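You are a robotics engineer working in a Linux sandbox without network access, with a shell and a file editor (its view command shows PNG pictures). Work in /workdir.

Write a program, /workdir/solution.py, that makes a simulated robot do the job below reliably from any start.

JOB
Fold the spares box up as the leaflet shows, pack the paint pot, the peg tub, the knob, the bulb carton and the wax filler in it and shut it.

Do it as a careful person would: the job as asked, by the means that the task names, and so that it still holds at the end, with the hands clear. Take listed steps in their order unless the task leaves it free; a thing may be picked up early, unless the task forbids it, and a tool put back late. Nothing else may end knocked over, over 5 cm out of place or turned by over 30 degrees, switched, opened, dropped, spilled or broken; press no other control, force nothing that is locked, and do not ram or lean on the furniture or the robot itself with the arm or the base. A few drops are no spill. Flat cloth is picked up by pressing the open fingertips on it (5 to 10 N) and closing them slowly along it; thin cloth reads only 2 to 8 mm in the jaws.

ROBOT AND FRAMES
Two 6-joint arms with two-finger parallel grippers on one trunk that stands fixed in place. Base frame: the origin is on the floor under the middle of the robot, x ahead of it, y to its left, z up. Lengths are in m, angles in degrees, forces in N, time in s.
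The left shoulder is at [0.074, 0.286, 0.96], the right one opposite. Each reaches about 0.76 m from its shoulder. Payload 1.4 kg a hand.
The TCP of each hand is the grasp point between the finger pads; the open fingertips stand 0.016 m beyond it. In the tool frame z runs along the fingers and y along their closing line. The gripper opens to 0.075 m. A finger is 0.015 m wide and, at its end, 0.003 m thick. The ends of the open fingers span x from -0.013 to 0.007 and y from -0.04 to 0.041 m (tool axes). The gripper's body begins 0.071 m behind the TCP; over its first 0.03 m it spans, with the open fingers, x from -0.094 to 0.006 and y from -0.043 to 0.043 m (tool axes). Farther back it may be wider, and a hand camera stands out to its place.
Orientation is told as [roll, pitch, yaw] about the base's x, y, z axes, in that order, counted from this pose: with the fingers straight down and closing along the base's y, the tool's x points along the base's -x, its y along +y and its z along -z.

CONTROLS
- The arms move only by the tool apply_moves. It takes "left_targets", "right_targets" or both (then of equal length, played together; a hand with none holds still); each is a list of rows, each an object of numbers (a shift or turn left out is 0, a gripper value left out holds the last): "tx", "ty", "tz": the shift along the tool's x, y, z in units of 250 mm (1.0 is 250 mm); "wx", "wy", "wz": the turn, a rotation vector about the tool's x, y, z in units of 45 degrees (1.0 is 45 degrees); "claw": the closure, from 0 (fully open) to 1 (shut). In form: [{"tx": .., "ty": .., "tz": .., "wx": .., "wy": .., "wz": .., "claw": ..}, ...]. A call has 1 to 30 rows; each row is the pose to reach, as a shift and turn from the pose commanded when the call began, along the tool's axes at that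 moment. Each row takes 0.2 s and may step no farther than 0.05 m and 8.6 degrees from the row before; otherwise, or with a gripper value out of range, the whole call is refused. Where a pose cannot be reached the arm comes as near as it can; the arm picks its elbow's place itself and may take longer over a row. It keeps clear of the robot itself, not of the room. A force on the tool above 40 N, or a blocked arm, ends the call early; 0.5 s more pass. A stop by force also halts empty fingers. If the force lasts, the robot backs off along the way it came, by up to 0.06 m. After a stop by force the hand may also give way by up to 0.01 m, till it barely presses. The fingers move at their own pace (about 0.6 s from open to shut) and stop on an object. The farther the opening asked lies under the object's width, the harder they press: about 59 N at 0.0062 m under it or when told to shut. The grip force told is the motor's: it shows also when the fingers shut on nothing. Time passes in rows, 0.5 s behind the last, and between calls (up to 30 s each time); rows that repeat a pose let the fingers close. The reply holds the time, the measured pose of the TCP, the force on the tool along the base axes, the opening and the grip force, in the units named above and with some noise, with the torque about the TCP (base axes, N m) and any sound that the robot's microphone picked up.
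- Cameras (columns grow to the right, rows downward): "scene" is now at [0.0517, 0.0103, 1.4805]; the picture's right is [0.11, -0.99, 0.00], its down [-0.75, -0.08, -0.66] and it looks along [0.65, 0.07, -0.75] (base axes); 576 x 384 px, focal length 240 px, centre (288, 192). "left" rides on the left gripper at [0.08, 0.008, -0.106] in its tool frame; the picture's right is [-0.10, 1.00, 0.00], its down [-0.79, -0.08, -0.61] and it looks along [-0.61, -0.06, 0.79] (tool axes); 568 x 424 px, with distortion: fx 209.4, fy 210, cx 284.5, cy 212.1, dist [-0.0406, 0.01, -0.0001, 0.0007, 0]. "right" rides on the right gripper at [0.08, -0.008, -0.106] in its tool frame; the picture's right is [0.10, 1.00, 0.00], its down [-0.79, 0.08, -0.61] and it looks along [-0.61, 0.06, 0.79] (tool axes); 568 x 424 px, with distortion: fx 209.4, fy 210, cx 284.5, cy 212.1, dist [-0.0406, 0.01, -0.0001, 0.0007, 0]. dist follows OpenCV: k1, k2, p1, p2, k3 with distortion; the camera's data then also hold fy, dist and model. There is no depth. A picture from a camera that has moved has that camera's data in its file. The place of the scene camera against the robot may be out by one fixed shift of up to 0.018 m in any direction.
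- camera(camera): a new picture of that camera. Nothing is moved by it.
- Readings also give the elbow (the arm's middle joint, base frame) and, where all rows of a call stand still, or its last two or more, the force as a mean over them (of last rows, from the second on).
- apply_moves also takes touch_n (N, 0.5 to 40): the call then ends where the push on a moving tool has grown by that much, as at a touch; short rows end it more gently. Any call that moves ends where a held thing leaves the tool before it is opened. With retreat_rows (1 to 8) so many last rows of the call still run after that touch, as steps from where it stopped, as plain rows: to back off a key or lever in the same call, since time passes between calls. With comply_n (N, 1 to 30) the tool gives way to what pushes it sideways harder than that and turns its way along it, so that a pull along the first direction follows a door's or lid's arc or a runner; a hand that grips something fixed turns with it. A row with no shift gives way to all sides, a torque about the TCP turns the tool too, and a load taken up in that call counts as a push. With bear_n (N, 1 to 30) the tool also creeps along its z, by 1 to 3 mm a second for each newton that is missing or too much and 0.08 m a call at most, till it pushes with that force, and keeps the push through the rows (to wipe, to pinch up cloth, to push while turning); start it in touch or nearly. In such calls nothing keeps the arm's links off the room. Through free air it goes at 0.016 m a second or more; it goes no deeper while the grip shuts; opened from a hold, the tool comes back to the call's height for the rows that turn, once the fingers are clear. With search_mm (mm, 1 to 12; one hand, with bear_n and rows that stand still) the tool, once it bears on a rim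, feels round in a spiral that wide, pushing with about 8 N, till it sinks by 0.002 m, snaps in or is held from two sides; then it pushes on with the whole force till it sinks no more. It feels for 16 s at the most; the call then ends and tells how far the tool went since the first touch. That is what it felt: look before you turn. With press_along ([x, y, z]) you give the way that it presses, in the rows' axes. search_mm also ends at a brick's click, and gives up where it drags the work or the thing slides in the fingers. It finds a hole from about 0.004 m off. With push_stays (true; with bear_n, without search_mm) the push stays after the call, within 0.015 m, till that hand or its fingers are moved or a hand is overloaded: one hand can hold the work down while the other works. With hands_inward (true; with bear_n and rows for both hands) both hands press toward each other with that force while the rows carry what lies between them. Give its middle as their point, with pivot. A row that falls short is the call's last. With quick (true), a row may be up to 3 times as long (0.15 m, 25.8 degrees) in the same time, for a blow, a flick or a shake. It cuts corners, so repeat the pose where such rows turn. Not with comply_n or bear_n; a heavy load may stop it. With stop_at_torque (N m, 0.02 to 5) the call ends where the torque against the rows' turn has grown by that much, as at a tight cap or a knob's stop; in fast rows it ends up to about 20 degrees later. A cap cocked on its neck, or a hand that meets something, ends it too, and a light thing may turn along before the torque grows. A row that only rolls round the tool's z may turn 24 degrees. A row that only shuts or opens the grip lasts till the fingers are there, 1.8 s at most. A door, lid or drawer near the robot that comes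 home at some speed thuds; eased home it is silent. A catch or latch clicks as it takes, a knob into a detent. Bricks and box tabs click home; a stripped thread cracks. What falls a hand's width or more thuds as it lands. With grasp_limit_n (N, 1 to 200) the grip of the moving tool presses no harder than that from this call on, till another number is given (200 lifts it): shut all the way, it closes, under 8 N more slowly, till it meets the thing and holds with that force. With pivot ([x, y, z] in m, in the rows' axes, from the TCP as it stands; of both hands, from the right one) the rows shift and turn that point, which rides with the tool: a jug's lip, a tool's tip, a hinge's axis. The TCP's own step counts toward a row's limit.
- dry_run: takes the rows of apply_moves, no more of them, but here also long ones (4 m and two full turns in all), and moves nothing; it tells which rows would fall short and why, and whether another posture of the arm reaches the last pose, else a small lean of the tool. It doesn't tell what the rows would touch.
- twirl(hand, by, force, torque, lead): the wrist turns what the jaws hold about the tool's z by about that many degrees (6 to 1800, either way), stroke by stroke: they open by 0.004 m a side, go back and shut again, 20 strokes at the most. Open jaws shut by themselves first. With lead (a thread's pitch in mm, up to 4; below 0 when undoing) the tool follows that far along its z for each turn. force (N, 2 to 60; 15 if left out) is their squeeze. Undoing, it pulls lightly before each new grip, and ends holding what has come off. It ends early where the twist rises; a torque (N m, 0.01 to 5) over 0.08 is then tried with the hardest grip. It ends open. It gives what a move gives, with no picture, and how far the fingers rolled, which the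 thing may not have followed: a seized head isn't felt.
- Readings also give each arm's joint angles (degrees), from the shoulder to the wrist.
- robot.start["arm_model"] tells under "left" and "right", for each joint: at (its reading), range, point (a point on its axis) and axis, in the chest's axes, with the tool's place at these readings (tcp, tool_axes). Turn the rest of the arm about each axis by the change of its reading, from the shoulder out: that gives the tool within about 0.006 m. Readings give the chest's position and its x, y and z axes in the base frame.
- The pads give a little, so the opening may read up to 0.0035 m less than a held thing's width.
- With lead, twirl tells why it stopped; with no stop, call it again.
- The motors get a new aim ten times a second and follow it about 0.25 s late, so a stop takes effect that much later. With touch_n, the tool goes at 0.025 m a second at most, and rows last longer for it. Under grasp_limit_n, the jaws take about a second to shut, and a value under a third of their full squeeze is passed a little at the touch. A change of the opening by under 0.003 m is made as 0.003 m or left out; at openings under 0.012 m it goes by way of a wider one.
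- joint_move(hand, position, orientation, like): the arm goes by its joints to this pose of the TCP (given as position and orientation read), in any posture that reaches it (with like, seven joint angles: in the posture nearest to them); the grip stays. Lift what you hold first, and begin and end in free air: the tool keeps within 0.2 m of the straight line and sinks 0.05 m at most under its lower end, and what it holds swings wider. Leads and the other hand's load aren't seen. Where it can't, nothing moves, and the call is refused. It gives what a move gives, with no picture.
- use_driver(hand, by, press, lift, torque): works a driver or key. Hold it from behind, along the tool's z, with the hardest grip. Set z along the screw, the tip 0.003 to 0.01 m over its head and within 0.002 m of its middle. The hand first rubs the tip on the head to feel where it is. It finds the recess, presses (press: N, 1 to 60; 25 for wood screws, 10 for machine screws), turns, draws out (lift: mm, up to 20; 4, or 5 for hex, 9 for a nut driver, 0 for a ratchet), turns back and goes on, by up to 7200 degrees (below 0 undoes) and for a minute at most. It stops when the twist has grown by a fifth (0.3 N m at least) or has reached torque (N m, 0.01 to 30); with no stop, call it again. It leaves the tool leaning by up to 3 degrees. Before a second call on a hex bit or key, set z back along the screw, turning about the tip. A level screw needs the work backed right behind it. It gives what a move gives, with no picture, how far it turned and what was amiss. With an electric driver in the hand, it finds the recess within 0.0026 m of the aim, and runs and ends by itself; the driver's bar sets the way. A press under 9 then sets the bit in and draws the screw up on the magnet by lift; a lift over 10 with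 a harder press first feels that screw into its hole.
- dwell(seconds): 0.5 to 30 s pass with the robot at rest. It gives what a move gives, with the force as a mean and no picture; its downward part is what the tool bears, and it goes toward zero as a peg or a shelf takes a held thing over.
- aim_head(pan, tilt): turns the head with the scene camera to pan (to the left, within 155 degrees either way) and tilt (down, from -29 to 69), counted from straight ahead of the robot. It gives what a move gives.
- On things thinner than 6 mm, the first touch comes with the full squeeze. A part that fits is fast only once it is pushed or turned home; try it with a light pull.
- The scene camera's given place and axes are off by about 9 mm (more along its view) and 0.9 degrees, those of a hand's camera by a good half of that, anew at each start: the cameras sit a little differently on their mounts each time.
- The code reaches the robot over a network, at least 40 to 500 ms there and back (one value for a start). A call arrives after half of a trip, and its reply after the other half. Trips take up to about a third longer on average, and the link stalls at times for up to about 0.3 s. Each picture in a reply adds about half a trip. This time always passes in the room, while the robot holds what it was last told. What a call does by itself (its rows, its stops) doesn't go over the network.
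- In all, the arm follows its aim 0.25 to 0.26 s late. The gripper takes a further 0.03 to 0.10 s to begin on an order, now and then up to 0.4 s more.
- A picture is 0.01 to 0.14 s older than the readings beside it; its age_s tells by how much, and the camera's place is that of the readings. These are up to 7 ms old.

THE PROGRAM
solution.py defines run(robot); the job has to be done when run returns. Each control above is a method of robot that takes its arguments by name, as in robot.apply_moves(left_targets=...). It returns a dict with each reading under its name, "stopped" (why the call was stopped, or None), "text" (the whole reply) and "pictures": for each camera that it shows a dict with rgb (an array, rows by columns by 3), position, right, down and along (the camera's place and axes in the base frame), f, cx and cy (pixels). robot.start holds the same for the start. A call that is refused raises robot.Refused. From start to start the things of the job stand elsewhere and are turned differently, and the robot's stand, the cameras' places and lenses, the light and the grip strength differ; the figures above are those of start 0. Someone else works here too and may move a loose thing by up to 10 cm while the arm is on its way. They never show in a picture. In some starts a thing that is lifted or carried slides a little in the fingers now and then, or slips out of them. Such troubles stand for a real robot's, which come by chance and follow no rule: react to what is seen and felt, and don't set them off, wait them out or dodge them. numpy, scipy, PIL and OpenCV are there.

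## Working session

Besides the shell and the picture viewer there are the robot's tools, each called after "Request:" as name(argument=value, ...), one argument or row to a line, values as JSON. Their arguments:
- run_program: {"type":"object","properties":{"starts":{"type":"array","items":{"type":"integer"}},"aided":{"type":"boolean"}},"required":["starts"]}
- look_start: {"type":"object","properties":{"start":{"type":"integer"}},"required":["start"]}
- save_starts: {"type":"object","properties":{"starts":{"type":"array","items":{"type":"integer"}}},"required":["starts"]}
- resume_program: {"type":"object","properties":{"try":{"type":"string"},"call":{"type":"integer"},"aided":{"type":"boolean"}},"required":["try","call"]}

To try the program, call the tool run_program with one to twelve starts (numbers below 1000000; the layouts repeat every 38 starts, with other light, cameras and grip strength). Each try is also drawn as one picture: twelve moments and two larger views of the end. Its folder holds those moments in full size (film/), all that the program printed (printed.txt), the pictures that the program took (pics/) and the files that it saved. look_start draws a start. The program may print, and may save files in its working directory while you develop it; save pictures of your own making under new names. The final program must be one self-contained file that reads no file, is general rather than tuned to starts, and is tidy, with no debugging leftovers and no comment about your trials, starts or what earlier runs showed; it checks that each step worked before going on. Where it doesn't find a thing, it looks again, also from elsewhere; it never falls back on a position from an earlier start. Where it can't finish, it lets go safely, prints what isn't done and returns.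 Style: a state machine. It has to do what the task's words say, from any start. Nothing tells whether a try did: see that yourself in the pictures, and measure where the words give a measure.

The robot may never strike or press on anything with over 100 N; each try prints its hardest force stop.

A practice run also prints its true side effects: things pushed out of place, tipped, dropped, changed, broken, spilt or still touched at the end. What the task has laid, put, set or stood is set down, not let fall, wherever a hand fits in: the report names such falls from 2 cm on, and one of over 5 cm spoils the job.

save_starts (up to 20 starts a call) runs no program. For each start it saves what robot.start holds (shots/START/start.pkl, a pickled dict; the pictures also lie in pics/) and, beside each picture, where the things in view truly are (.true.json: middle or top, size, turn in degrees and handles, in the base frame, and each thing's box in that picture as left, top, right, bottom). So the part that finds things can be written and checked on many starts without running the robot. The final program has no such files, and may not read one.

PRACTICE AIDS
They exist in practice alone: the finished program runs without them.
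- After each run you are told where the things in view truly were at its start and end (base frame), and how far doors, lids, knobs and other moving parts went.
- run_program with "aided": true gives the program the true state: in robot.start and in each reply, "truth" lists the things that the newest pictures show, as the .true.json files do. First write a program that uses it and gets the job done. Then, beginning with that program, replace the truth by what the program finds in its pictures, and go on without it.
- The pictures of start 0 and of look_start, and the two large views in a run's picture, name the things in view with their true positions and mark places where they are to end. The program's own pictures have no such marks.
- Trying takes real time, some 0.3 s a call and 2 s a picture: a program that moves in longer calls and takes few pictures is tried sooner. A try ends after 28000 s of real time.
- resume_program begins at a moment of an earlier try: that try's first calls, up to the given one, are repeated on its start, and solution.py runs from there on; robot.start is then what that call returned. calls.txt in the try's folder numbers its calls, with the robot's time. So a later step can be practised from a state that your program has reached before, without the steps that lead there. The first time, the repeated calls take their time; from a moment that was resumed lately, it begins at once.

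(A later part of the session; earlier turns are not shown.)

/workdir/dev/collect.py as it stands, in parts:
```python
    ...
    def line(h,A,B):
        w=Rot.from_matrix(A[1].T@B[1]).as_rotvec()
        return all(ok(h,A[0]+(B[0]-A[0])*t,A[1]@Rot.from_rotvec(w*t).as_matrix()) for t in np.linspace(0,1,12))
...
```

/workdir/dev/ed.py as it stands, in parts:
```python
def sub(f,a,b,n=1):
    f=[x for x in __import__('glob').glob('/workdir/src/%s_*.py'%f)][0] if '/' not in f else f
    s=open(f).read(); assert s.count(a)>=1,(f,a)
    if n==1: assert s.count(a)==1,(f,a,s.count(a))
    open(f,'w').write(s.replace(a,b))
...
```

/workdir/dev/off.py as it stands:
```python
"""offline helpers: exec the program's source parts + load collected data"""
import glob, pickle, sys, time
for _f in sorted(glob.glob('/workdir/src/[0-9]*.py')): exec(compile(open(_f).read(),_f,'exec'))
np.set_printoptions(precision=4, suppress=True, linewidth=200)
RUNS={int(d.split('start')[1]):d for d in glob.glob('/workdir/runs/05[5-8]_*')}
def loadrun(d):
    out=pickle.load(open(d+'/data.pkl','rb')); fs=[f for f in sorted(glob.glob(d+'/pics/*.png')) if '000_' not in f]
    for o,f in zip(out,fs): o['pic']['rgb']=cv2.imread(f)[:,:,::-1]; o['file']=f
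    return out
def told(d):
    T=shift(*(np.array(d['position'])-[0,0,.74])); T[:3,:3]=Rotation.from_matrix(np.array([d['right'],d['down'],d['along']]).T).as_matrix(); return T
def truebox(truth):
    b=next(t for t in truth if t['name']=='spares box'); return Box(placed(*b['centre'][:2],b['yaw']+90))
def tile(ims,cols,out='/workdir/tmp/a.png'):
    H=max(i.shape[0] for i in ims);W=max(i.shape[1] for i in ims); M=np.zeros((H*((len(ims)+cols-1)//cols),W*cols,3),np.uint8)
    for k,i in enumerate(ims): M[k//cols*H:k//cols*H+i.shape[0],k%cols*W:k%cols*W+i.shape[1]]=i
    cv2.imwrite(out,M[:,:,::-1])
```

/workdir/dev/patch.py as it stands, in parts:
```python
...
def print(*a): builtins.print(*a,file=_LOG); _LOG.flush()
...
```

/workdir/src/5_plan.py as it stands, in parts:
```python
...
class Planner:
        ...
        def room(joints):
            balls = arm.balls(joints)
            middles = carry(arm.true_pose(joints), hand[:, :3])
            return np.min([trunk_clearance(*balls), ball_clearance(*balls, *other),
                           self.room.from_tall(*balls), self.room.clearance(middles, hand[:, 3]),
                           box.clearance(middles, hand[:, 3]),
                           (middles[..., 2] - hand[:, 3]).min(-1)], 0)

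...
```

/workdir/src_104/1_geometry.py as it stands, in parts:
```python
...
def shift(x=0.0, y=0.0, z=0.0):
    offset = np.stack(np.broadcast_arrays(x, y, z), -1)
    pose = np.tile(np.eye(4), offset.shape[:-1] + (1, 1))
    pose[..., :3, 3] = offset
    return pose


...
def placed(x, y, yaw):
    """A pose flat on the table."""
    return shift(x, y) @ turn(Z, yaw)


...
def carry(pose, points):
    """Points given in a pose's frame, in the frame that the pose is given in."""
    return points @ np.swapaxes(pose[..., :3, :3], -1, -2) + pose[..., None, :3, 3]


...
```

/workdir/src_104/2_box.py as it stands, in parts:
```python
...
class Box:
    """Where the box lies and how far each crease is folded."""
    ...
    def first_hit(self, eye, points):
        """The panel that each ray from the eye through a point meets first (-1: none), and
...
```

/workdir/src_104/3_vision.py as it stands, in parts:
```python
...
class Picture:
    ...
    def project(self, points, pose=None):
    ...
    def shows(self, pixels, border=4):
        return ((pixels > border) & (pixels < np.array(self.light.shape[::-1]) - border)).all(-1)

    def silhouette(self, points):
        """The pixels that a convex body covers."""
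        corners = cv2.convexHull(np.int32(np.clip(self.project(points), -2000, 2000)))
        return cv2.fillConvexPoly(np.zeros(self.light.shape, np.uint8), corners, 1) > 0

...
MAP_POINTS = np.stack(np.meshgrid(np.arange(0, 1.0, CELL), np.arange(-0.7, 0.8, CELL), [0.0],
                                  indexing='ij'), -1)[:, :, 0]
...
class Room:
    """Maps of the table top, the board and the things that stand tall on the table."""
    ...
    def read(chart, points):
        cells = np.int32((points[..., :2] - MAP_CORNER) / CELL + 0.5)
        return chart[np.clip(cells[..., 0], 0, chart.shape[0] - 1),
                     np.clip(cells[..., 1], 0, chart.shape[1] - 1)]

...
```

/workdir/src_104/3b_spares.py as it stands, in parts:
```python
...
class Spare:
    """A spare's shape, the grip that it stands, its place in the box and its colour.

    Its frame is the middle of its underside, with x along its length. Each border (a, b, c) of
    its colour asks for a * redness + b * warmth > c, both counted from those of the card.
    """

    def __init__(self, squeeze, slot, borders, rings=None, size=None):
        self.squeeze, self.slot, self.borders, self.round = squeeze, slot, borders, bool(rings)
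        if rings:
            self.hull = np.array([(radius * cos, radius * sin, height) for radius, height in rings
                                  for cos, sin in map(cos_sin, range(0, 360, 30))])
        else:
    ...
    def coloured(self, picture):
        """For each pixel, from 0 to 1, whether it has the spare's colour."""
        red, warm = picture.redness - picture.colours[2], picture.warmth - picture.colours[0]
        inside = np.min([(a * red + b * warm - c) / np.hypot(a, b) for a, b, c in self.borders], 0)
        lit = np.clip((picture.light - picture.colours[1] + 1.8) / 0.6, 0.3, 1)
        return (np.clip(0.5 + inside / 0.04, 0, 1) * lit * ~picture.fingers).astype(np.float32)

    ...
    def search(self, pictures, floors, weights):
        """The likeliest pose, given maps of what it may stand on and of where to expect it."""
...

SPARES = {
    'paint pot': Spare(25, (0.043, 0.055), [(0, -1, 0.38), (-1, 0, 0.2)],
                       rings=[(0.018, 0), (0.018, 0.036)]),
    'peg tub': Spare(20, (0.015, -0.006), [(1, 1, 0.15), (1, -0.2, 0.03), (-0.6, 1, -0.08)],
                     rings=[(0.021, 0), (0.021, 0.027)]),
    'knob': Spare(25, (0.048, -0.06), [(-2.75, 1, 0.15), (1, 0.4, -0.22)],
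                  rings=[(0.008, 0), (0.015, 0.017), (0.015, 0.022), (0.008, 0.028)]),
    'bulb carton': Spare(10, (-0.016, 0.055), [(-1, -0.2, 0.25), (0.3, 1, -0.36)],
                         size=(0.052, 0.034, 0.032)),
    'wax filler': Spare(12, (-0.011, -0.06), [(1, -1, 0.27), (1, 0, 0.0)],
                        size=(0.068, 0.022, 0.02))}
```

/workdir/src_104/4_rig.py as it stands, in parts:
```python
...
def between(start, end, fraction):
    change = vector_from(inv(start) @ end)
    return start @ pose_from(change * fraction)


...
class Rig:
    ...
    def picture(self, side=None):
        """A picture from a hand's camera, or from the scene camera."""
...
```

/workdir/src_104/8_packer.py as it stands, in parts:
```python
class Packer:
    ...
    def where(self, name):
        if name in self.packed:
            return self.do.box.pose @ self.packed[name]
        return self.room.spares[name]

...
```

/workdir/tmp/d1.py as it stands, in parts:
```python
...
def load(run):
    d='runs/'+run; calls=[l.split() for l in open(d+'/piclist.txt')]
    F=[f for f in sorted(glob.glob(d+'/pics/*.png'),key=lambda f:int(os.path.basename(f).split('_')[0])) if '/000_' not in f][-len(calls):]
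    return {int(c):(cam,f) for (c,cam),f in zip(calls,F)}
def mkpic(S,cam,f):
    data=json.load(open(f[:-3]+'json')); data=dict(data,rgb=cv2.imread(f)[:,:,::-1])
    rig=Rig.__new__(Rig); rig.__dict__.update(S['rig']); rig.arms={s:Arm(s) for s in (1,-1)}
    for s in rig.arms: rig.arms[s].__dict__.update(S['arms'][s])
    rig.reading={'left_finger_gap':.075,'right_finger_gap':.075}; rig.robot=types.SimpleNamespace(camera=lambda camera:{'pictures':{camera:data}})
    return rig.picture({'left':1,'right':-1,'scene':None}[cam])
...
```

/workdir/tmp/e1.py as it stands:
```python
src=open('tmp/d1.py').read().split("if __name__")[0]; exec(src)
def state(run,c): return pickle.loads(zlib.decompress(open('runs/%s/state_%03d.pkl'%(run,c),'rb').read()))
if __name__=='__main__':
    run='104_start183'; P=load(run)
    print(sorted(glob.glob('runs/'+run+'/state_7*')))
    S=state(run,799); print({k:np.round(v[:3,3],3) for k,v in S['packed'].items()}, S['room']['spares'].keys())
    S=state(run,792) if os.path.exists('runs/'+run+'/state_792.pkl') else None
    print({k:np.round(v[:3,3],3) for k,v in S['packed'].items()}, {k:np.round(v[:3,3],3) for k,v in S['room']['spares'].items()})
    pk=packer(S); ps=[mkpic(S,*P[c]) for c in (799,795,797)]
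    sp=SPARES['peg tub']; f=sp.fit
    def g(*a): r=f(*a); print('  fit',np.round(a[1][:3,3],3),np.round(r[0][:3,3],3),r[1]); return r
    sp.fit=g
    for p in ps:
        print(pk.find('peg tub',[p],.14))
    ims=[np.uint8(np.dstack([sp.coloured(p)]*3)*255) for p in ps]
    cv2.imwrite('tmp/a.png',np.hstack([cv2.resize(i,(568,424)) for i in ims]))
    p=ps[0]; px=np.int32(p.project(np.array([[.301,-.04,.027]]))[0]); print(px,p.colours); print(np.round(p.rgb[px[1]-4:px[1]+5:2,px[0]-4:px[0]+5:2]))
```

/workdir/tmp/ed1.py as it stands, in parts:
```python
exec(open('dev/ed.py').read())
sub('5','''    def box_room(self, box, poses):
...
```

```bash
cd /workdir; (OMP_NUM_THREADS=1 nohup python3 tmp/p1.py 5 20 26 30 33 36 2 3 > tmp/p1.out 2>&1 &) ; cat > tmp/e5.py <<'EOF'
exec(open('tmp/e1.py').read().split("\nif __name__")[0])
def st_before(run,c):
    ns=sorted(int(f.split('_')[-1][:-4]) for f in glob.glob('runs/%s/state_*.pkl'%run)); return state(run,max(n for n in ns if n<=c))
if __name__=='__main__':
    rows=[]
    for run,c in (('104_start171',750),('104_start171',752),('104_start171',759),('104_start177',976),('104_start177',980),('104_start183',797),('104_start183',799),('104_start177',974)):
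        S=st_before(run,c); P=load(run); c=min(P,key=lambda k:abs(k-c)); p=mkpic(S,*P[c]); im=np.uint8(p.rgb[:,:,::-1]); m=np.uint8(np.dstack([SPARES['peg tub'].coloured(p)]*3)*255)
        rows.append(np.hstack([cv2.resize(i,(400,290)) for i in (im,m)]))
    cv2.imwrite('tmp/a.png',np.hstack([np.vstack(rows[:4]),np.vstack(rows[4:])]))
EOF
python3 tmp/e5.py; ls runs/097_start106/pics | grep -c true; python3 -c "
import json,glob
j=json.load(open(glob.glob('shots/3/pics/*scene*.true.json')[0])); print([ {k:v for k,v in t.items()} for t in (j if isinstance(j,list) else j['things']) if t['name'] in ('peg tub','knob')])"
```

```text
0
[{'name': 'peg tub', 'centre': [0.544, -0.064, 0.765], 'size': [0.042, 0.042, 0.027], 'yaw': 35.0, 'tilt': 0, 'foot_top_z': [0.752, 0.779], 'box': [351, 179, 363, 191]}, {'name': 'knob', 'centre': [0.512, -0.166, 0.766], 'size': [0.03, 0.03, 0.028], 'yaw': 35.0, 'tilt': 0, 'foot_top_z': [0.752, 0.78], 'box': [379, 195, 388, 204]}]
```

View /workdir/tmp/a.png

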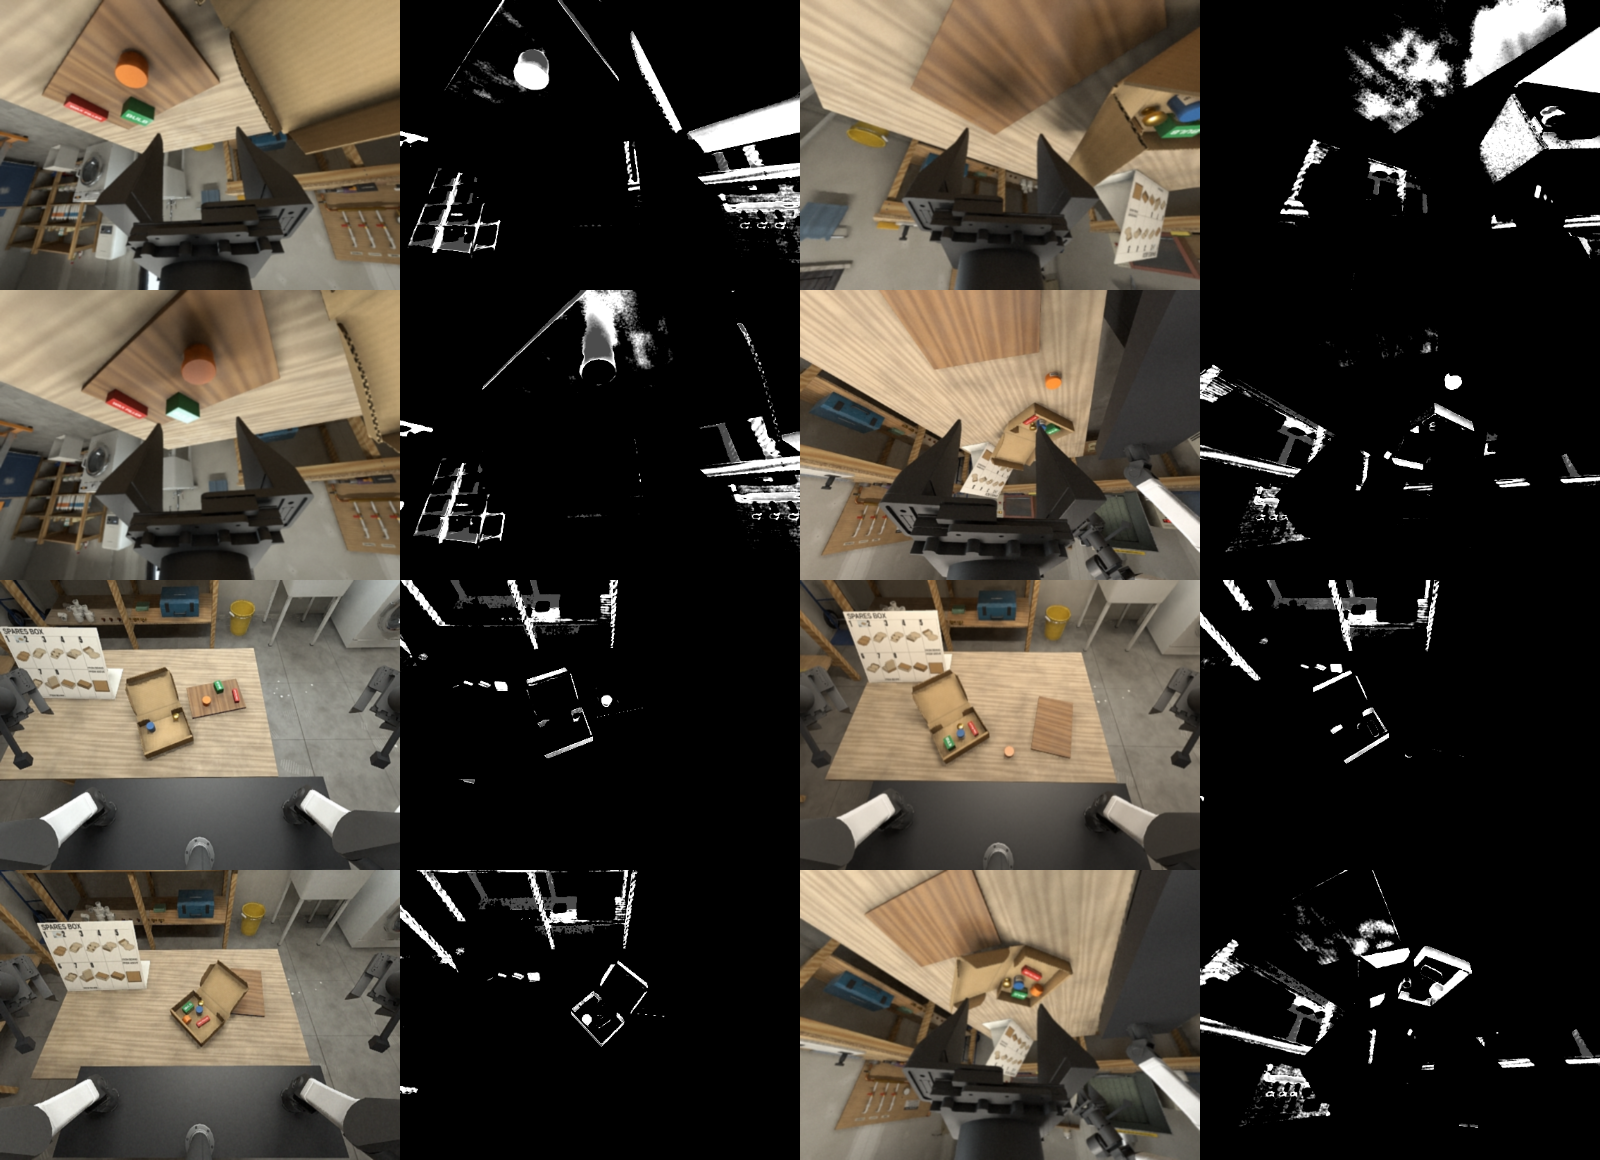

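```bash
cd /workdir; cat > tmp/f1.py <<'EOF'
"""labelled pictures of the spares -> tmp/lab.pkl (file, state call, truth poses)"""
exec(open('tmp/e5.py').read().split("\nif __name__")[0])
out=[]
for d in sorted(glob.glob('runs/089*')+glob.glob('runs/097*')+glob.glob('runs/100*')+glob.glob('runs/104*')):
    run=d[5:]; P=load(run); k=int(run.split('start')[1])%38; log=open(d+'/log.txt').read()
    T={t['name']:t for f in glob.glob('shots/%d/pics/*.true.json'%k) for t in (lambda j:j if isinstance(j,list) else j['things'])(json.load(open(f)))}
    ns=sorted(int(f.split('_')[-1][:-4]) for f in glob.glob(d+'/state_*.pkl')); SS={n:state(run,n) for n in ns}
    if not ns or any(n not in T for n in SPARES): print('skip',run); continue
    G=SS[ns[0]]['G']
    if G is None:
        A=[(0,0)]; B=[T['spares box']['centre'][:2]]
        for n,p in (('left side',(0,.1065)),('right side',(0,-.1065)),('front wall',(-.0766,0)),('back wall',(.0766,0))):
            if 'spares box '+n in T: A.append(p); B.append(T['spares box '+n]['pivot'][:2])
        A,B=np.array(A),np.array(B); a,c=A-A.mean(0),B-B.mean(0); yaw=np.degrees(np.arctan2((a[:,0]*c[:,1]-a[:,1]*c[:,0]).sum(),(a*c).sum()))
        Q=placed(0,0,yaw); Q[:2,3]=B.mean(0)-Q[:2,:2]@A.mean(0); G=SS[ns[1]]['box'][0]@inv(Q)
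    start={}
    for n in SPARES:
        t=placed(0,0,T[n]['yaw']); t[:3,3]=np.array(T[n]['centre'])-[0,0,.74+SPARES[n].height/2]; start[n]=G@t
    packs=[(int(m[1]),m[2]) for m in re.finditer(r'== pack #(\d+).*\n  (\w+ \w+|knob) [LR] room',log)]
    first=packs[0][0] if packs else 10**9; sh=re.search(r'== shutting #(\d+)',log); last=int(sh[1]) if sh else 10**9
    if run=='104_start177': last=745
    if run=='104_start183': last=800
    pos=[n for n in ns if SS[n]['state']=='position']; early=[n for n in pos if n<first]
    sets=[(n,'inspect',[c for c in sorted(P) if c<=n][-3:],None) for n in early[::6]+early[-1:]+[n for n in pos if first<n<=last]]
    sets+=[(c,'close',[q for q in sorted(P) if q>c][:2],n) for c,n in packs if c<last]
    for n,kind,calls,who in sets:
        S=SS[n]; poses={}
        for name in SPARES:
            if not any(c<n and w==name for c,w in packs): poses[name]=(start[name],'true')
            elif run=='104_start171' and name=='peg tub': poses[name]=(G@shift(.522,-.037,.012),'true')
            elif run=='104_start183' and name=='peg tub': poses[name]=(G@shift(.301,-.04,0),'true')
            elif name in S['packed']: poses[name]=(S['box'][0]@S['packed'][name],'packed')
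            elif name in S['room']['spares']: poses[name]=(S['room']['spares'][name],'believed')
        if kind=='close' and P[calls[1]][0]=='scene': continue
        out.append(dict(run=run,call=n,kind=kind,who=who,ps=[P[c] for c in calls],calls=calls,poses=poses))
pickle.dump(out,open('tmp/lab.pkl','wb')); print(len(out),collections.Counter(o['kind'] for o in out))
EOF
python3 tmp/f1.py
cat > tmp/f2.py <<'EOF'
exec(open('tmp/e5.py').read().split("\nif __name__")[0])
L=pickle.load(open('tmp/lab.pkl','rb')); rng=np.random.default_rng(0); rows=[]
for i,o in enumerate(L):
    S=state(o['run'],o['call']); box=Box(*S['box']); room=S['room']
    for cam,f in o['ps']:
        p=mkpic(S,cam,f); eye=p.pose[:3,3]; taken=p.fingers.copy(); kind=0 if cam=='scene' else 1 if o['kind']=='inspect' else 2
        feat=np.dstack([p.redness-p.colours[2],p.warmth-p.colours[0],p.light-p.colours[1]]).astype(np.float32)
        sil={}
        for n,(pose,how) in o['poses'].items():
            sp=SPARES[n]; pts=carry(pose,sp.hull)
            if (carry(inv(p.pose),pts)[:,2]<.03).any(): continue
            sil[n]=p.silhouette(pts); taken|=p.silhouette(carry(pose,sp.hull+np.sign(sp.hull)*[1,1,0]*.018+Z*.005))
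        for j,n in enumerate(SPARES):
            if n not in sil or o['poses'][n][1]=='believed': continue
            pose=o['poses'][n][0]; sp=SPARES[n]; q=np.c_[rng.uniform(-.2,.2,(14,2))*[sp.length,sp.width],np.full(14,sp.height*.9)]; q=carry(pose,q)
            px=p.project(q); ok=p.shows(px)&(box.first_hit(eye,q)[1]>1); px=np.int32(px[ok]+.5); ok=~p.fingers[px[:,1],px[:,0]]
            for m in sil:
                if m!=n and norm(o['poses'][m][0][:3,3]-eye)<norm(pose[:3,3]-eye): ok&=~sil[m][px[:,1],px[:,0]]
            for x,y in px[ok]: rows.append((j,kind,i,o['poses'][n][1]=='packed',*feat[y,x]))
        if len(o['poses'])<5: continue
        q=MAP_POINTS[(room['on_table']>.01)&(room['to_tall']>.05)&(MAP_POINTS[...,0]>.25)]; near=np.minimum(Room.read(room['to_board'],q),norm(q-box.pose[:3,3],axis=1)-.15)<.02
        q=np.vstack([q[near][rng.integers(0,near.sum(),220)],q[rng.integers(0,len(q),40)]]); q=q[carry(inv(p.pose),q)[:,2]>.03]
        px=p.project(q); ok=p.shows(px); q=q[ok]; px=np.int32(px[ok]+.5); ok=~taken[px[:,1],px[:,0]]; q=q[ok]; px=px[ok]
        if not len(q): continue
        cls=np.where(box.first_hit(eye,q)[0]>=0,5,np.where(Room.read(room['to_board'],q)<0,6,7))
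        for c,(x,y) in zip(cls,px): rows.append((c,kind,i,0,*feat[y,x]))
np.save('tmp/px.npy',np.array(rows,np.float32)); print(len(rows))
EOF
time OMP_NUM_THREADS=1 python3 tmp/f2.py; cat tmp/p1.out
```

```text
399 Counter({'close': 203, 'inspect': 196})
187695
real	0m47.702s
user	0m22.947s
sys	0m1.296s
```

```bash
cd /workdir; cat > tmp/f3.py <<'EOF'
import numpy as np,cv2,sys
R=np.load('tmp/px.npy'); c=R[:,0].astype(int); r,w,l=R[:,4:].T
COL=[(255,80,0),(0,120,255),(0,255,255),(0,200,0),(60,0,255),(200,200,200),(160,60,160),(90,120,90)]
def plot(x,y,xr,yr,title,classes,size=520):
    im=np.zeros((size,size,3),np.uint8); rng=np.random.default_rng(0); idx=np.concatenate([rng.permutation(np.flatnonzero(c==k))[:7000] for k in classes]); idx=rng.permutation(idx)
    u=np.int32((x[idx]-xr[0])/(xr[1]-xr[0])*size); v=np.int32((yr[1]-y[idx])/(yr[1]-yr[0])*size); ok=(u>=0)&(u<size)&(v>=0)&(v<size)
    for t in np.arange(-3,3,.2):
        a=int((t-xr[0])/(xr[1]-xr[0])*size); b=int((yr[1]-t)/(yr[1]-yr[0])*size); g=(90,90,90) if abs(t)<.01 else (35,35,35)
        cv2.line(im,(a,0),(a,size),g); cv2.line(im,(0,b),(size,b),g)
    im[v[ok],u[ok]]=np.array(COL)[c[idx][ok]]; cv2.putText(im,title,(4,14),0,.5,(255,255,255)); return im
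if __name__=='__main__':
    cl=[1,2,4,5,6,7]
    cv2.imwrite('tmp/a.png',np.vstack([np.hstack([plot(r,w,(-.3,1.1),(-.5,.9),'red x, warm y (grid .2)',cl),plot(r,l,(-.3,1.1),(-2.2,.4),'red x, light y',cl),plot(w,l,(-.5,.9),(-2.2,.4),'warm x, light y',cl)]),
      np.hstack([plot(r,w,(-1.6,1.4),(-1.4,1),'red x, warm y',range(8)),plot(r+.18*l,w+.2*l,(-.3,1.1),(-.6,.8),'shade corrected',cl),plot(r-.4*w,l,(-.3,1.1),(-2.2,.4),'r-.4w, light',cl)])]))
EOF
python3 tmp/f3.py
```

```text
(no output)
```

View /workdir/tmp/a.png

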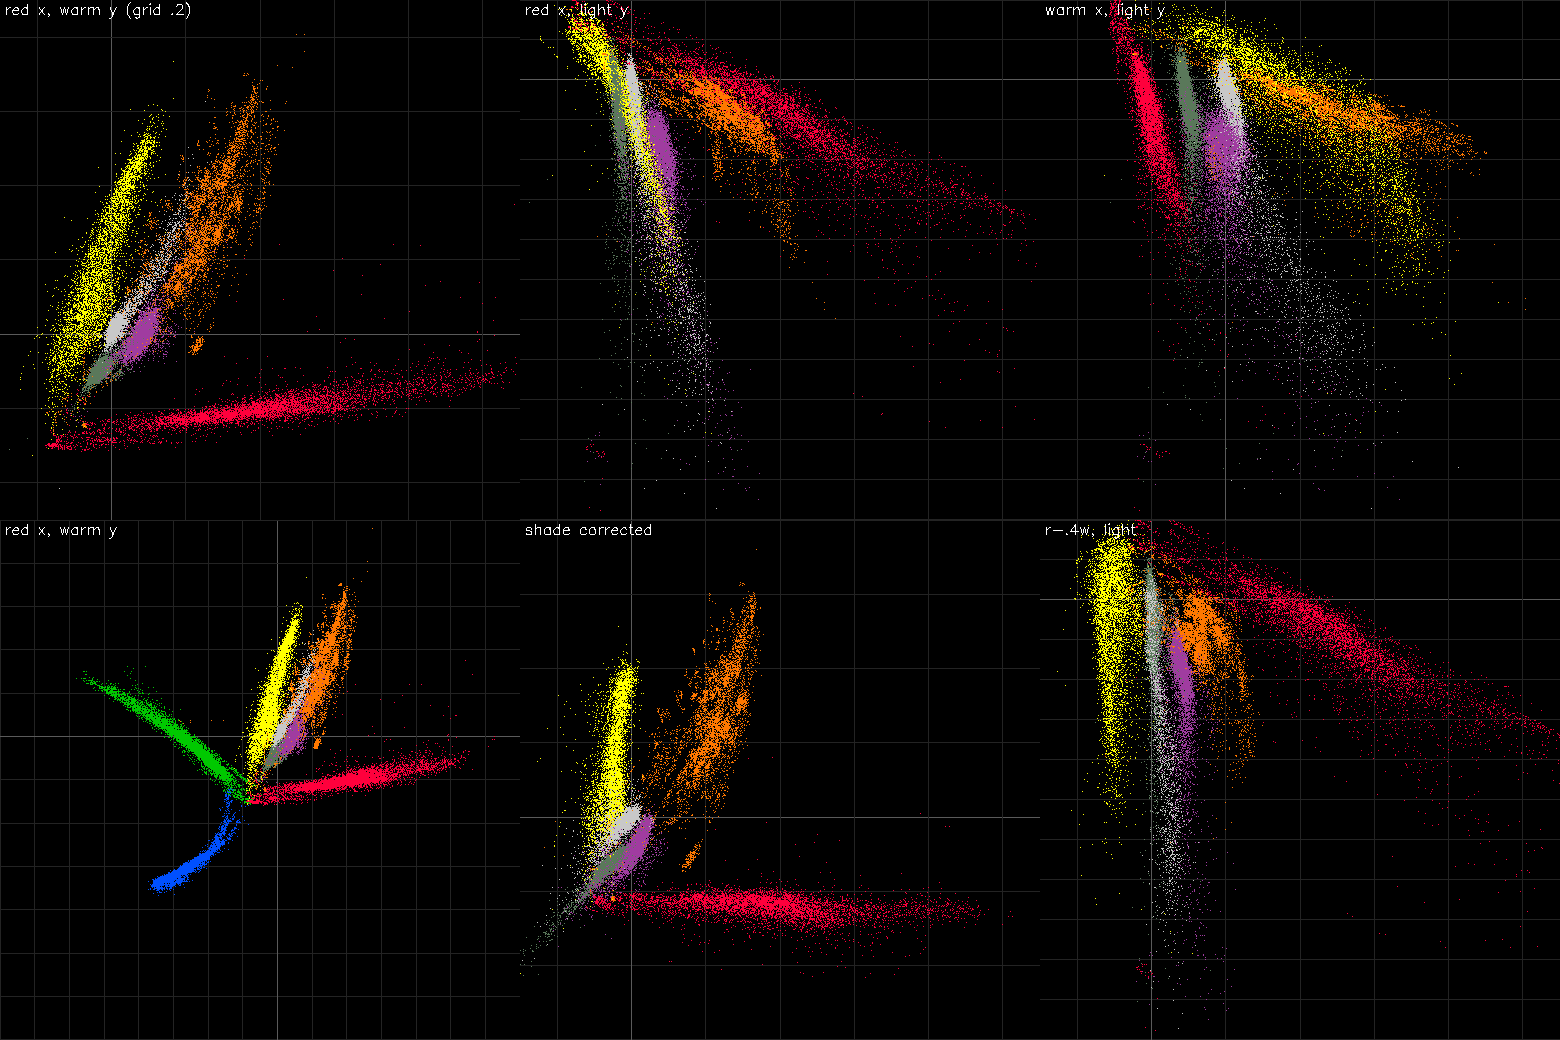

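```bash
cd /workdir; cat > tmp/f4.py <<'EOF'
import numpy as np
from scipy.optimize import minimize
R=np.load('tmp/px.npy'); c=R[:,0].astype(int); F=R[:,4:].astype(float); N=['pot','tub','knob','bulb','wax','card','board','table']
def own(B,F=F,lit=True):
    B=np.array(B,float); ins=((F@B[:,:3].T-B[:,3])/np.hypot(B[:,0],B[:,1])).min(1)
    return np.clip(.5+ins/.04,0,1)*(np.clip((F[:,2]+1.8)/.6,.3,1) if lit else 1)
def rep(t,k,B):
    o=own(B); key=R[:,2]*3+R[:,1]; m=c==k; u,inv=np.unique(key[m],return_inverse=True); per=np.bincount(inv,o[m])/np.bincount(inv)
    print('%-8s'%t,' '.join('%s %.3f'%(N[j],o[c==j].mean()) for j in range(8)),'| views <.45: %.3f'%(per<.45).mean())
old={0:[(0,-1,0,.38),(-1,0,0,.2)],1:[(1,1,0,.15),(1,-.2,0,.03),(-.6,1,0,-.08)],2:[(-2.75,1,0,.15),(1,.4,0,-.22)],3:[(-1,-.2,0,.25),(.3,1,0,-.36)],4:[(1,-1,0,.27),(1,0,0,0)]}
for k,B in old.items(): rep('old '+N[k],k,B)
for B in ([(1,0,.2,.08),(-.2,1,.2,-.16)],[(1,0,.2,.075),(-.25,1,.2,-.18)],[(1,0.1,.24,.07),(-.25,1,.2,-.18)],[(1,0.1,.24,.06),(-.25,1,.2,-.18),(1,-.25,0,0)],[(1,0.15,.25,.06),(-.25,1,.2,-.18),(1,-.25,0,0)]): rep('tub',1,B)
for B in ([(-2.75,1,0,.15),(0,1,.25,-.03)],[(-2.5,1,0,.12),(0,1,.25,-.05)],[(-2.5,1,0.03,.12),(0,1,.3,-.05),(1,0,0,-.2)],[(-2.5,1,0.05,.11),(0,1,.3,-.03),(1,0,0,-.2)]): rep('knob',2,B)
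for B in ([(1,-1,0,.25),(1,0,0.2,0.0),(.25,-1,-.2,.18)],[(1,-1,0,.22),(1,0,0.1,-.03),(.25,-1,-.2,.18)]): rep('wax',4,B)
EOF
python3 tmp/f4.py; cat tmp/p1.out
```

```text
old pot  pot 0.980 tub 0.000 knob 0.000 bulb 0.000 wax 0.000 card 0.000 board 0.000 table 0.000 | views <.45: 0.004
old tub  pot 0.000 tub 0.878 knob 0.008 bulb 0.000 wax 0.001 card 0.117 board 0.091 table 0.004 | views <.45: 0.071
old knob pot 0.000 tub 0.006 knob 0.847 bulb 0.000 wax 0.000 card 0.001 board 0.000 table 0.000 | views <.45: 0.016
old bulb pot 0.004 tub 0.001 knob 0.001 bulb 0.974 wax 0.000 card 0.000 board 0.000 table 0.000 | views <.45: 0.002
old wax  pot 0.000 tub 0.008 knob 0.000 bulb 0.000 wax 0.918 card 0.000 board 0.000 table 0.000 | views <.45: 0.024
tub      pot 0.000 tub 0.893 knob 0.000 bulb 0.000 wax 0.001 card 0.000 board 0.002 table 0.000 | views <.45: 0.078
tub      pot 0.000 tub 0.902 knob 0.000 bulb 0.000 wax 0.002 card 0.000 board 0.003 table 0.000 | views <.45: 0.076
tub      pot 0.000 tub 0.916 knob 0.000 bulb 0.000 wax 0.001 card 0.000 board 0.002 table 0.000 | views <.45: 0.062
tub      pot 0.000 tub 0.921 knob 0.000 bulb 0.000 wax 0.002 card 0.000 board 0.004 table 0.000 | views <.45: 0.058
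tub      pot 0.000 tub 0.923 knob 0.000 bulb 0.000 wax 0.002 card 0.000 board 0.003 table 0.000 | views <.45: 0.056
knob     pot 0.000 tub 0.003 knob 0.824 bulb 0.286 wax 0.000 card 0.001 board 0.000 table 0.000 | views <.45: 0.029
knob     pot 0.000 tub 0.004 knob 0.882 bulb 0.410 wax 0.000 card 0.001 board 0.000 table 0.000 | views <.45: 0.012
knob     pot 0.000 tub 0.004 knob 0.880 bulb 0.000 wax 0.000 card 0.001 board 0.000 table 0.000 | views <.45: 0.010
knob     pot 0.000 tub 0.004 knob 0.882 bulb 0.000 wax 0.000 card 0.001 board 0.000 table 0.000 | views <.45: 0.012
wax      pot 0.000 tub 0.006 knob 0.000 bulb 0.000 wax 0.932 card 0.000 board 0.000 table 0.000 | views <.45: 0.020
wax      pot 0.000 tub 0.006 knob 0.000 bulb 0.000 wax 0.943 card 0.000 board 0.000 table 0.000 | views <.45: 0.018
```

```bash
cd /workdir; cat > tmp/ed2.py <<'EOF'
exec(open('dev/ed.py').read())
sub('3b','''Each border (a, b, c) of
    its colour asks for a * redness + b * warmth > c, both counted from those of the card.''','''Each border (a, b, c, d)
    of its colour asks for a * redness + b * warmth + c * light > d, all counted from the card's.''')
between('3b','        red, warm = picture.redness - picture.colours[2]','        return (np.clip(0.5 + inside','''        warm, light, red = (image - of_card for image, of_card in zip(
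            (picture.warmth, picture.light, picture.redness), picture.colours))
        inside = np.min([(a * red + b * warm + c * light - d) / np.hypot(a, b)
                         for a, b, c, d in self.borders], 0)
        lit = np.clip((light + 1.8) / 0.6, 0.3, 1)
''')
s=open('src/3b_spares.py').read(); i=s.index('SPARES = {')
open('src/3b_spares.py','w').write(s[:i]+'''SPARES = {
    'paint pot': Spare(25, (0.043, 0.055), [(0, -1, 0, 0.38), (-1, 0, 0, 0.2)],
                       rings=[(0.018, 0), (0.018, 0.036)]),
    'peg tub': Spare(20, (0.015, -0.006),
                     [(1, 0.15, 0.25, 0.06), (-0.25, 1, 0.2, -0.18), (1, -0.25, 0, 0)],
                     rings=[(0.021, 0), (0.021, 0.027)]),
    'knob': Spare(25, (0.048, -0.06), [(-2.5, 1, 0, 0.12), (0, 1, 0.3, -0.05), (1, 0, 0, -0.2)],
                  rings=[(0.008, 0), (0.015, 0.017), (0.015, 0.022), (0.008, 0.028)]),
    'bulb carton': Spare(10, (-0.016, 0.055), [(-1, -0.2, 0, 0.25), (0.3, 1, 0, -0.36)],
                         size=(0.052, 0.034, 0.032)),
    'wax filler': Spare(12, (-0.011, -0.06),
                        [(1, -1, 0, 0.22), (1, 0, 0.1, -0.03), (0.25, -1, -0.2, 0.18)],
                        size=(0.068, 0.022, 0.02))}


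''')
EOF
cat dev/ed.py; python3 tmp/ed2.py; sed -n 10,45p src/3b_spares.py; cat tmp/p1.out; grep -n "def picture" -A22 src/4_rig.py
```

```text
def sub(f,a,b,n=1):
    f=[x for x in __import__('glob').glob('/workdir/src/%s_*.py'%f)][0] if '/' not in f else f
    s=open(f).read(); assert s.count(a)>=1,(f,a)
    if n==1: assert s.count(a)==1,(f,a,s.count(a))
    open(f,'w').write(s.replace(a,b))
def between(f,a,b,new):
    f=[x for x in __import__('glob').glob('/workdir/src/%s_*.py'%f)][0] if '/' not in f else f
    s=open(f).read(); assert s.count(a)==1,(f,a,s.count(a)); i=s.index(a); j=s.index(b,i+1) if b else len(s)
    open(f,'w').write(s[:i]+new+s[j:])
    """A spare's shape, the grip that it stands, its place in the box and its colour.

    Its frame is the middle of its underside, with x along its length. Each border (a, b, c, d)
    of its colour asks for a * redness + b * warmth + c * light > d, all counted from the card's.
    """

    def __init__(self, squeeze, slot, borders, rings=None, size=None):
        self.squeeze, self.slot, self.borders, self.round = squeeze, slot, borders, bool(rings)
        if rings:
            self.hull = np.array([(radius * cos, radius * sin, height) for radius, height in rings
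                                  for cos, sin in map(cos_sin, range(0, 360, 30))])
        else:
            self.hull = size * grid((-0.5, 0, 0.5), (-0.5, 0.5), (0, 1))
        self.length, self.width, self.height = np.ptp(self.hull, axis=0)
        self.gap = min(FULL_GAP, self.width + 0.038)

    def clearance(self, pose, middles, radii):
        """How far balls (..., balls, 3) are from the spare at this pose."""
        local = carry(inv(pose), middles)
        corner = self.round * self.width / 2
        beside = abs(local[..., :2]) - [self.length / 2 - corner, self.width / 2 - corner]
        beside = np.maximum(norm(np.maximum(beside, 0), axis=-1) - corner, 0)
        return (np.hypot(beside, np.maximum(local[..., 2] - self.height, 0)) - radii).min(-1)

    def coloured(self, picture):
        """For each pixel, from 0 to 1, whether it has the spare's colour."""
        warm, light, red = (image - of_card for image, of_card in zip(
            (picture.warmth, picture.light, picture.redness), picture.colours))
        inside = np.min([(a * red + b * warm + c * light - d) / np.hypot(a, b)
                         for a, b, c, d in self.borders], 0)
        lit = np.clip((light + 1.8) / 0.6, 0.3, 1)
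        return (np.clip(0.5 + inside / 0.04, 0, 1) * lit * ~picture.fingers).astype(np.float32)

    def evidence(self, picture, pose):
        """For each pixel: 1 if it has the spare's colour, -1 if one from round about the spare."""
        own = self.coloured(picture)
172:    def picture(self, side=None):
173-        """A picture from a hand's camera, or from the scene camera."""
174-        name = self.arms[side].name if side else 'scene'
175-        data = self.robot.camera(camera=name)['pictures'][name]
176-        if side:
177-            joints = self.arms[side].solve(told_pose(data) @ inv(self.camera_seats[side]))[0]
178-            picture = Picture(data, self.camera_pose(side, joints), joints)
179-            hand = self.arms[side].true_pose(joints)
180-            for way in (1, -1):
181-                finger = (FINGER_HULL + Y * self.gap(side) / 2) * [1, way, 1]
182-                picture.fingers |= picture.silhouette(carry(hand, finger))
183-        else:
184-            picture = Picture(data, told_pose(data) @ self.scene_error)
185-        return picture.set_colours(self.colours[side]) if side in self.colours else picture
186-
187-
188-# ---------------------------------------------------------------------------------------------
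189-# Calibration: the flat blank serves as the target
190-# ---------------------------------------------------------------------------------------------
191-
192-FIXED_CREASES = [1e-3] * (len(BLANK.names) - 1)
193-
194-
```

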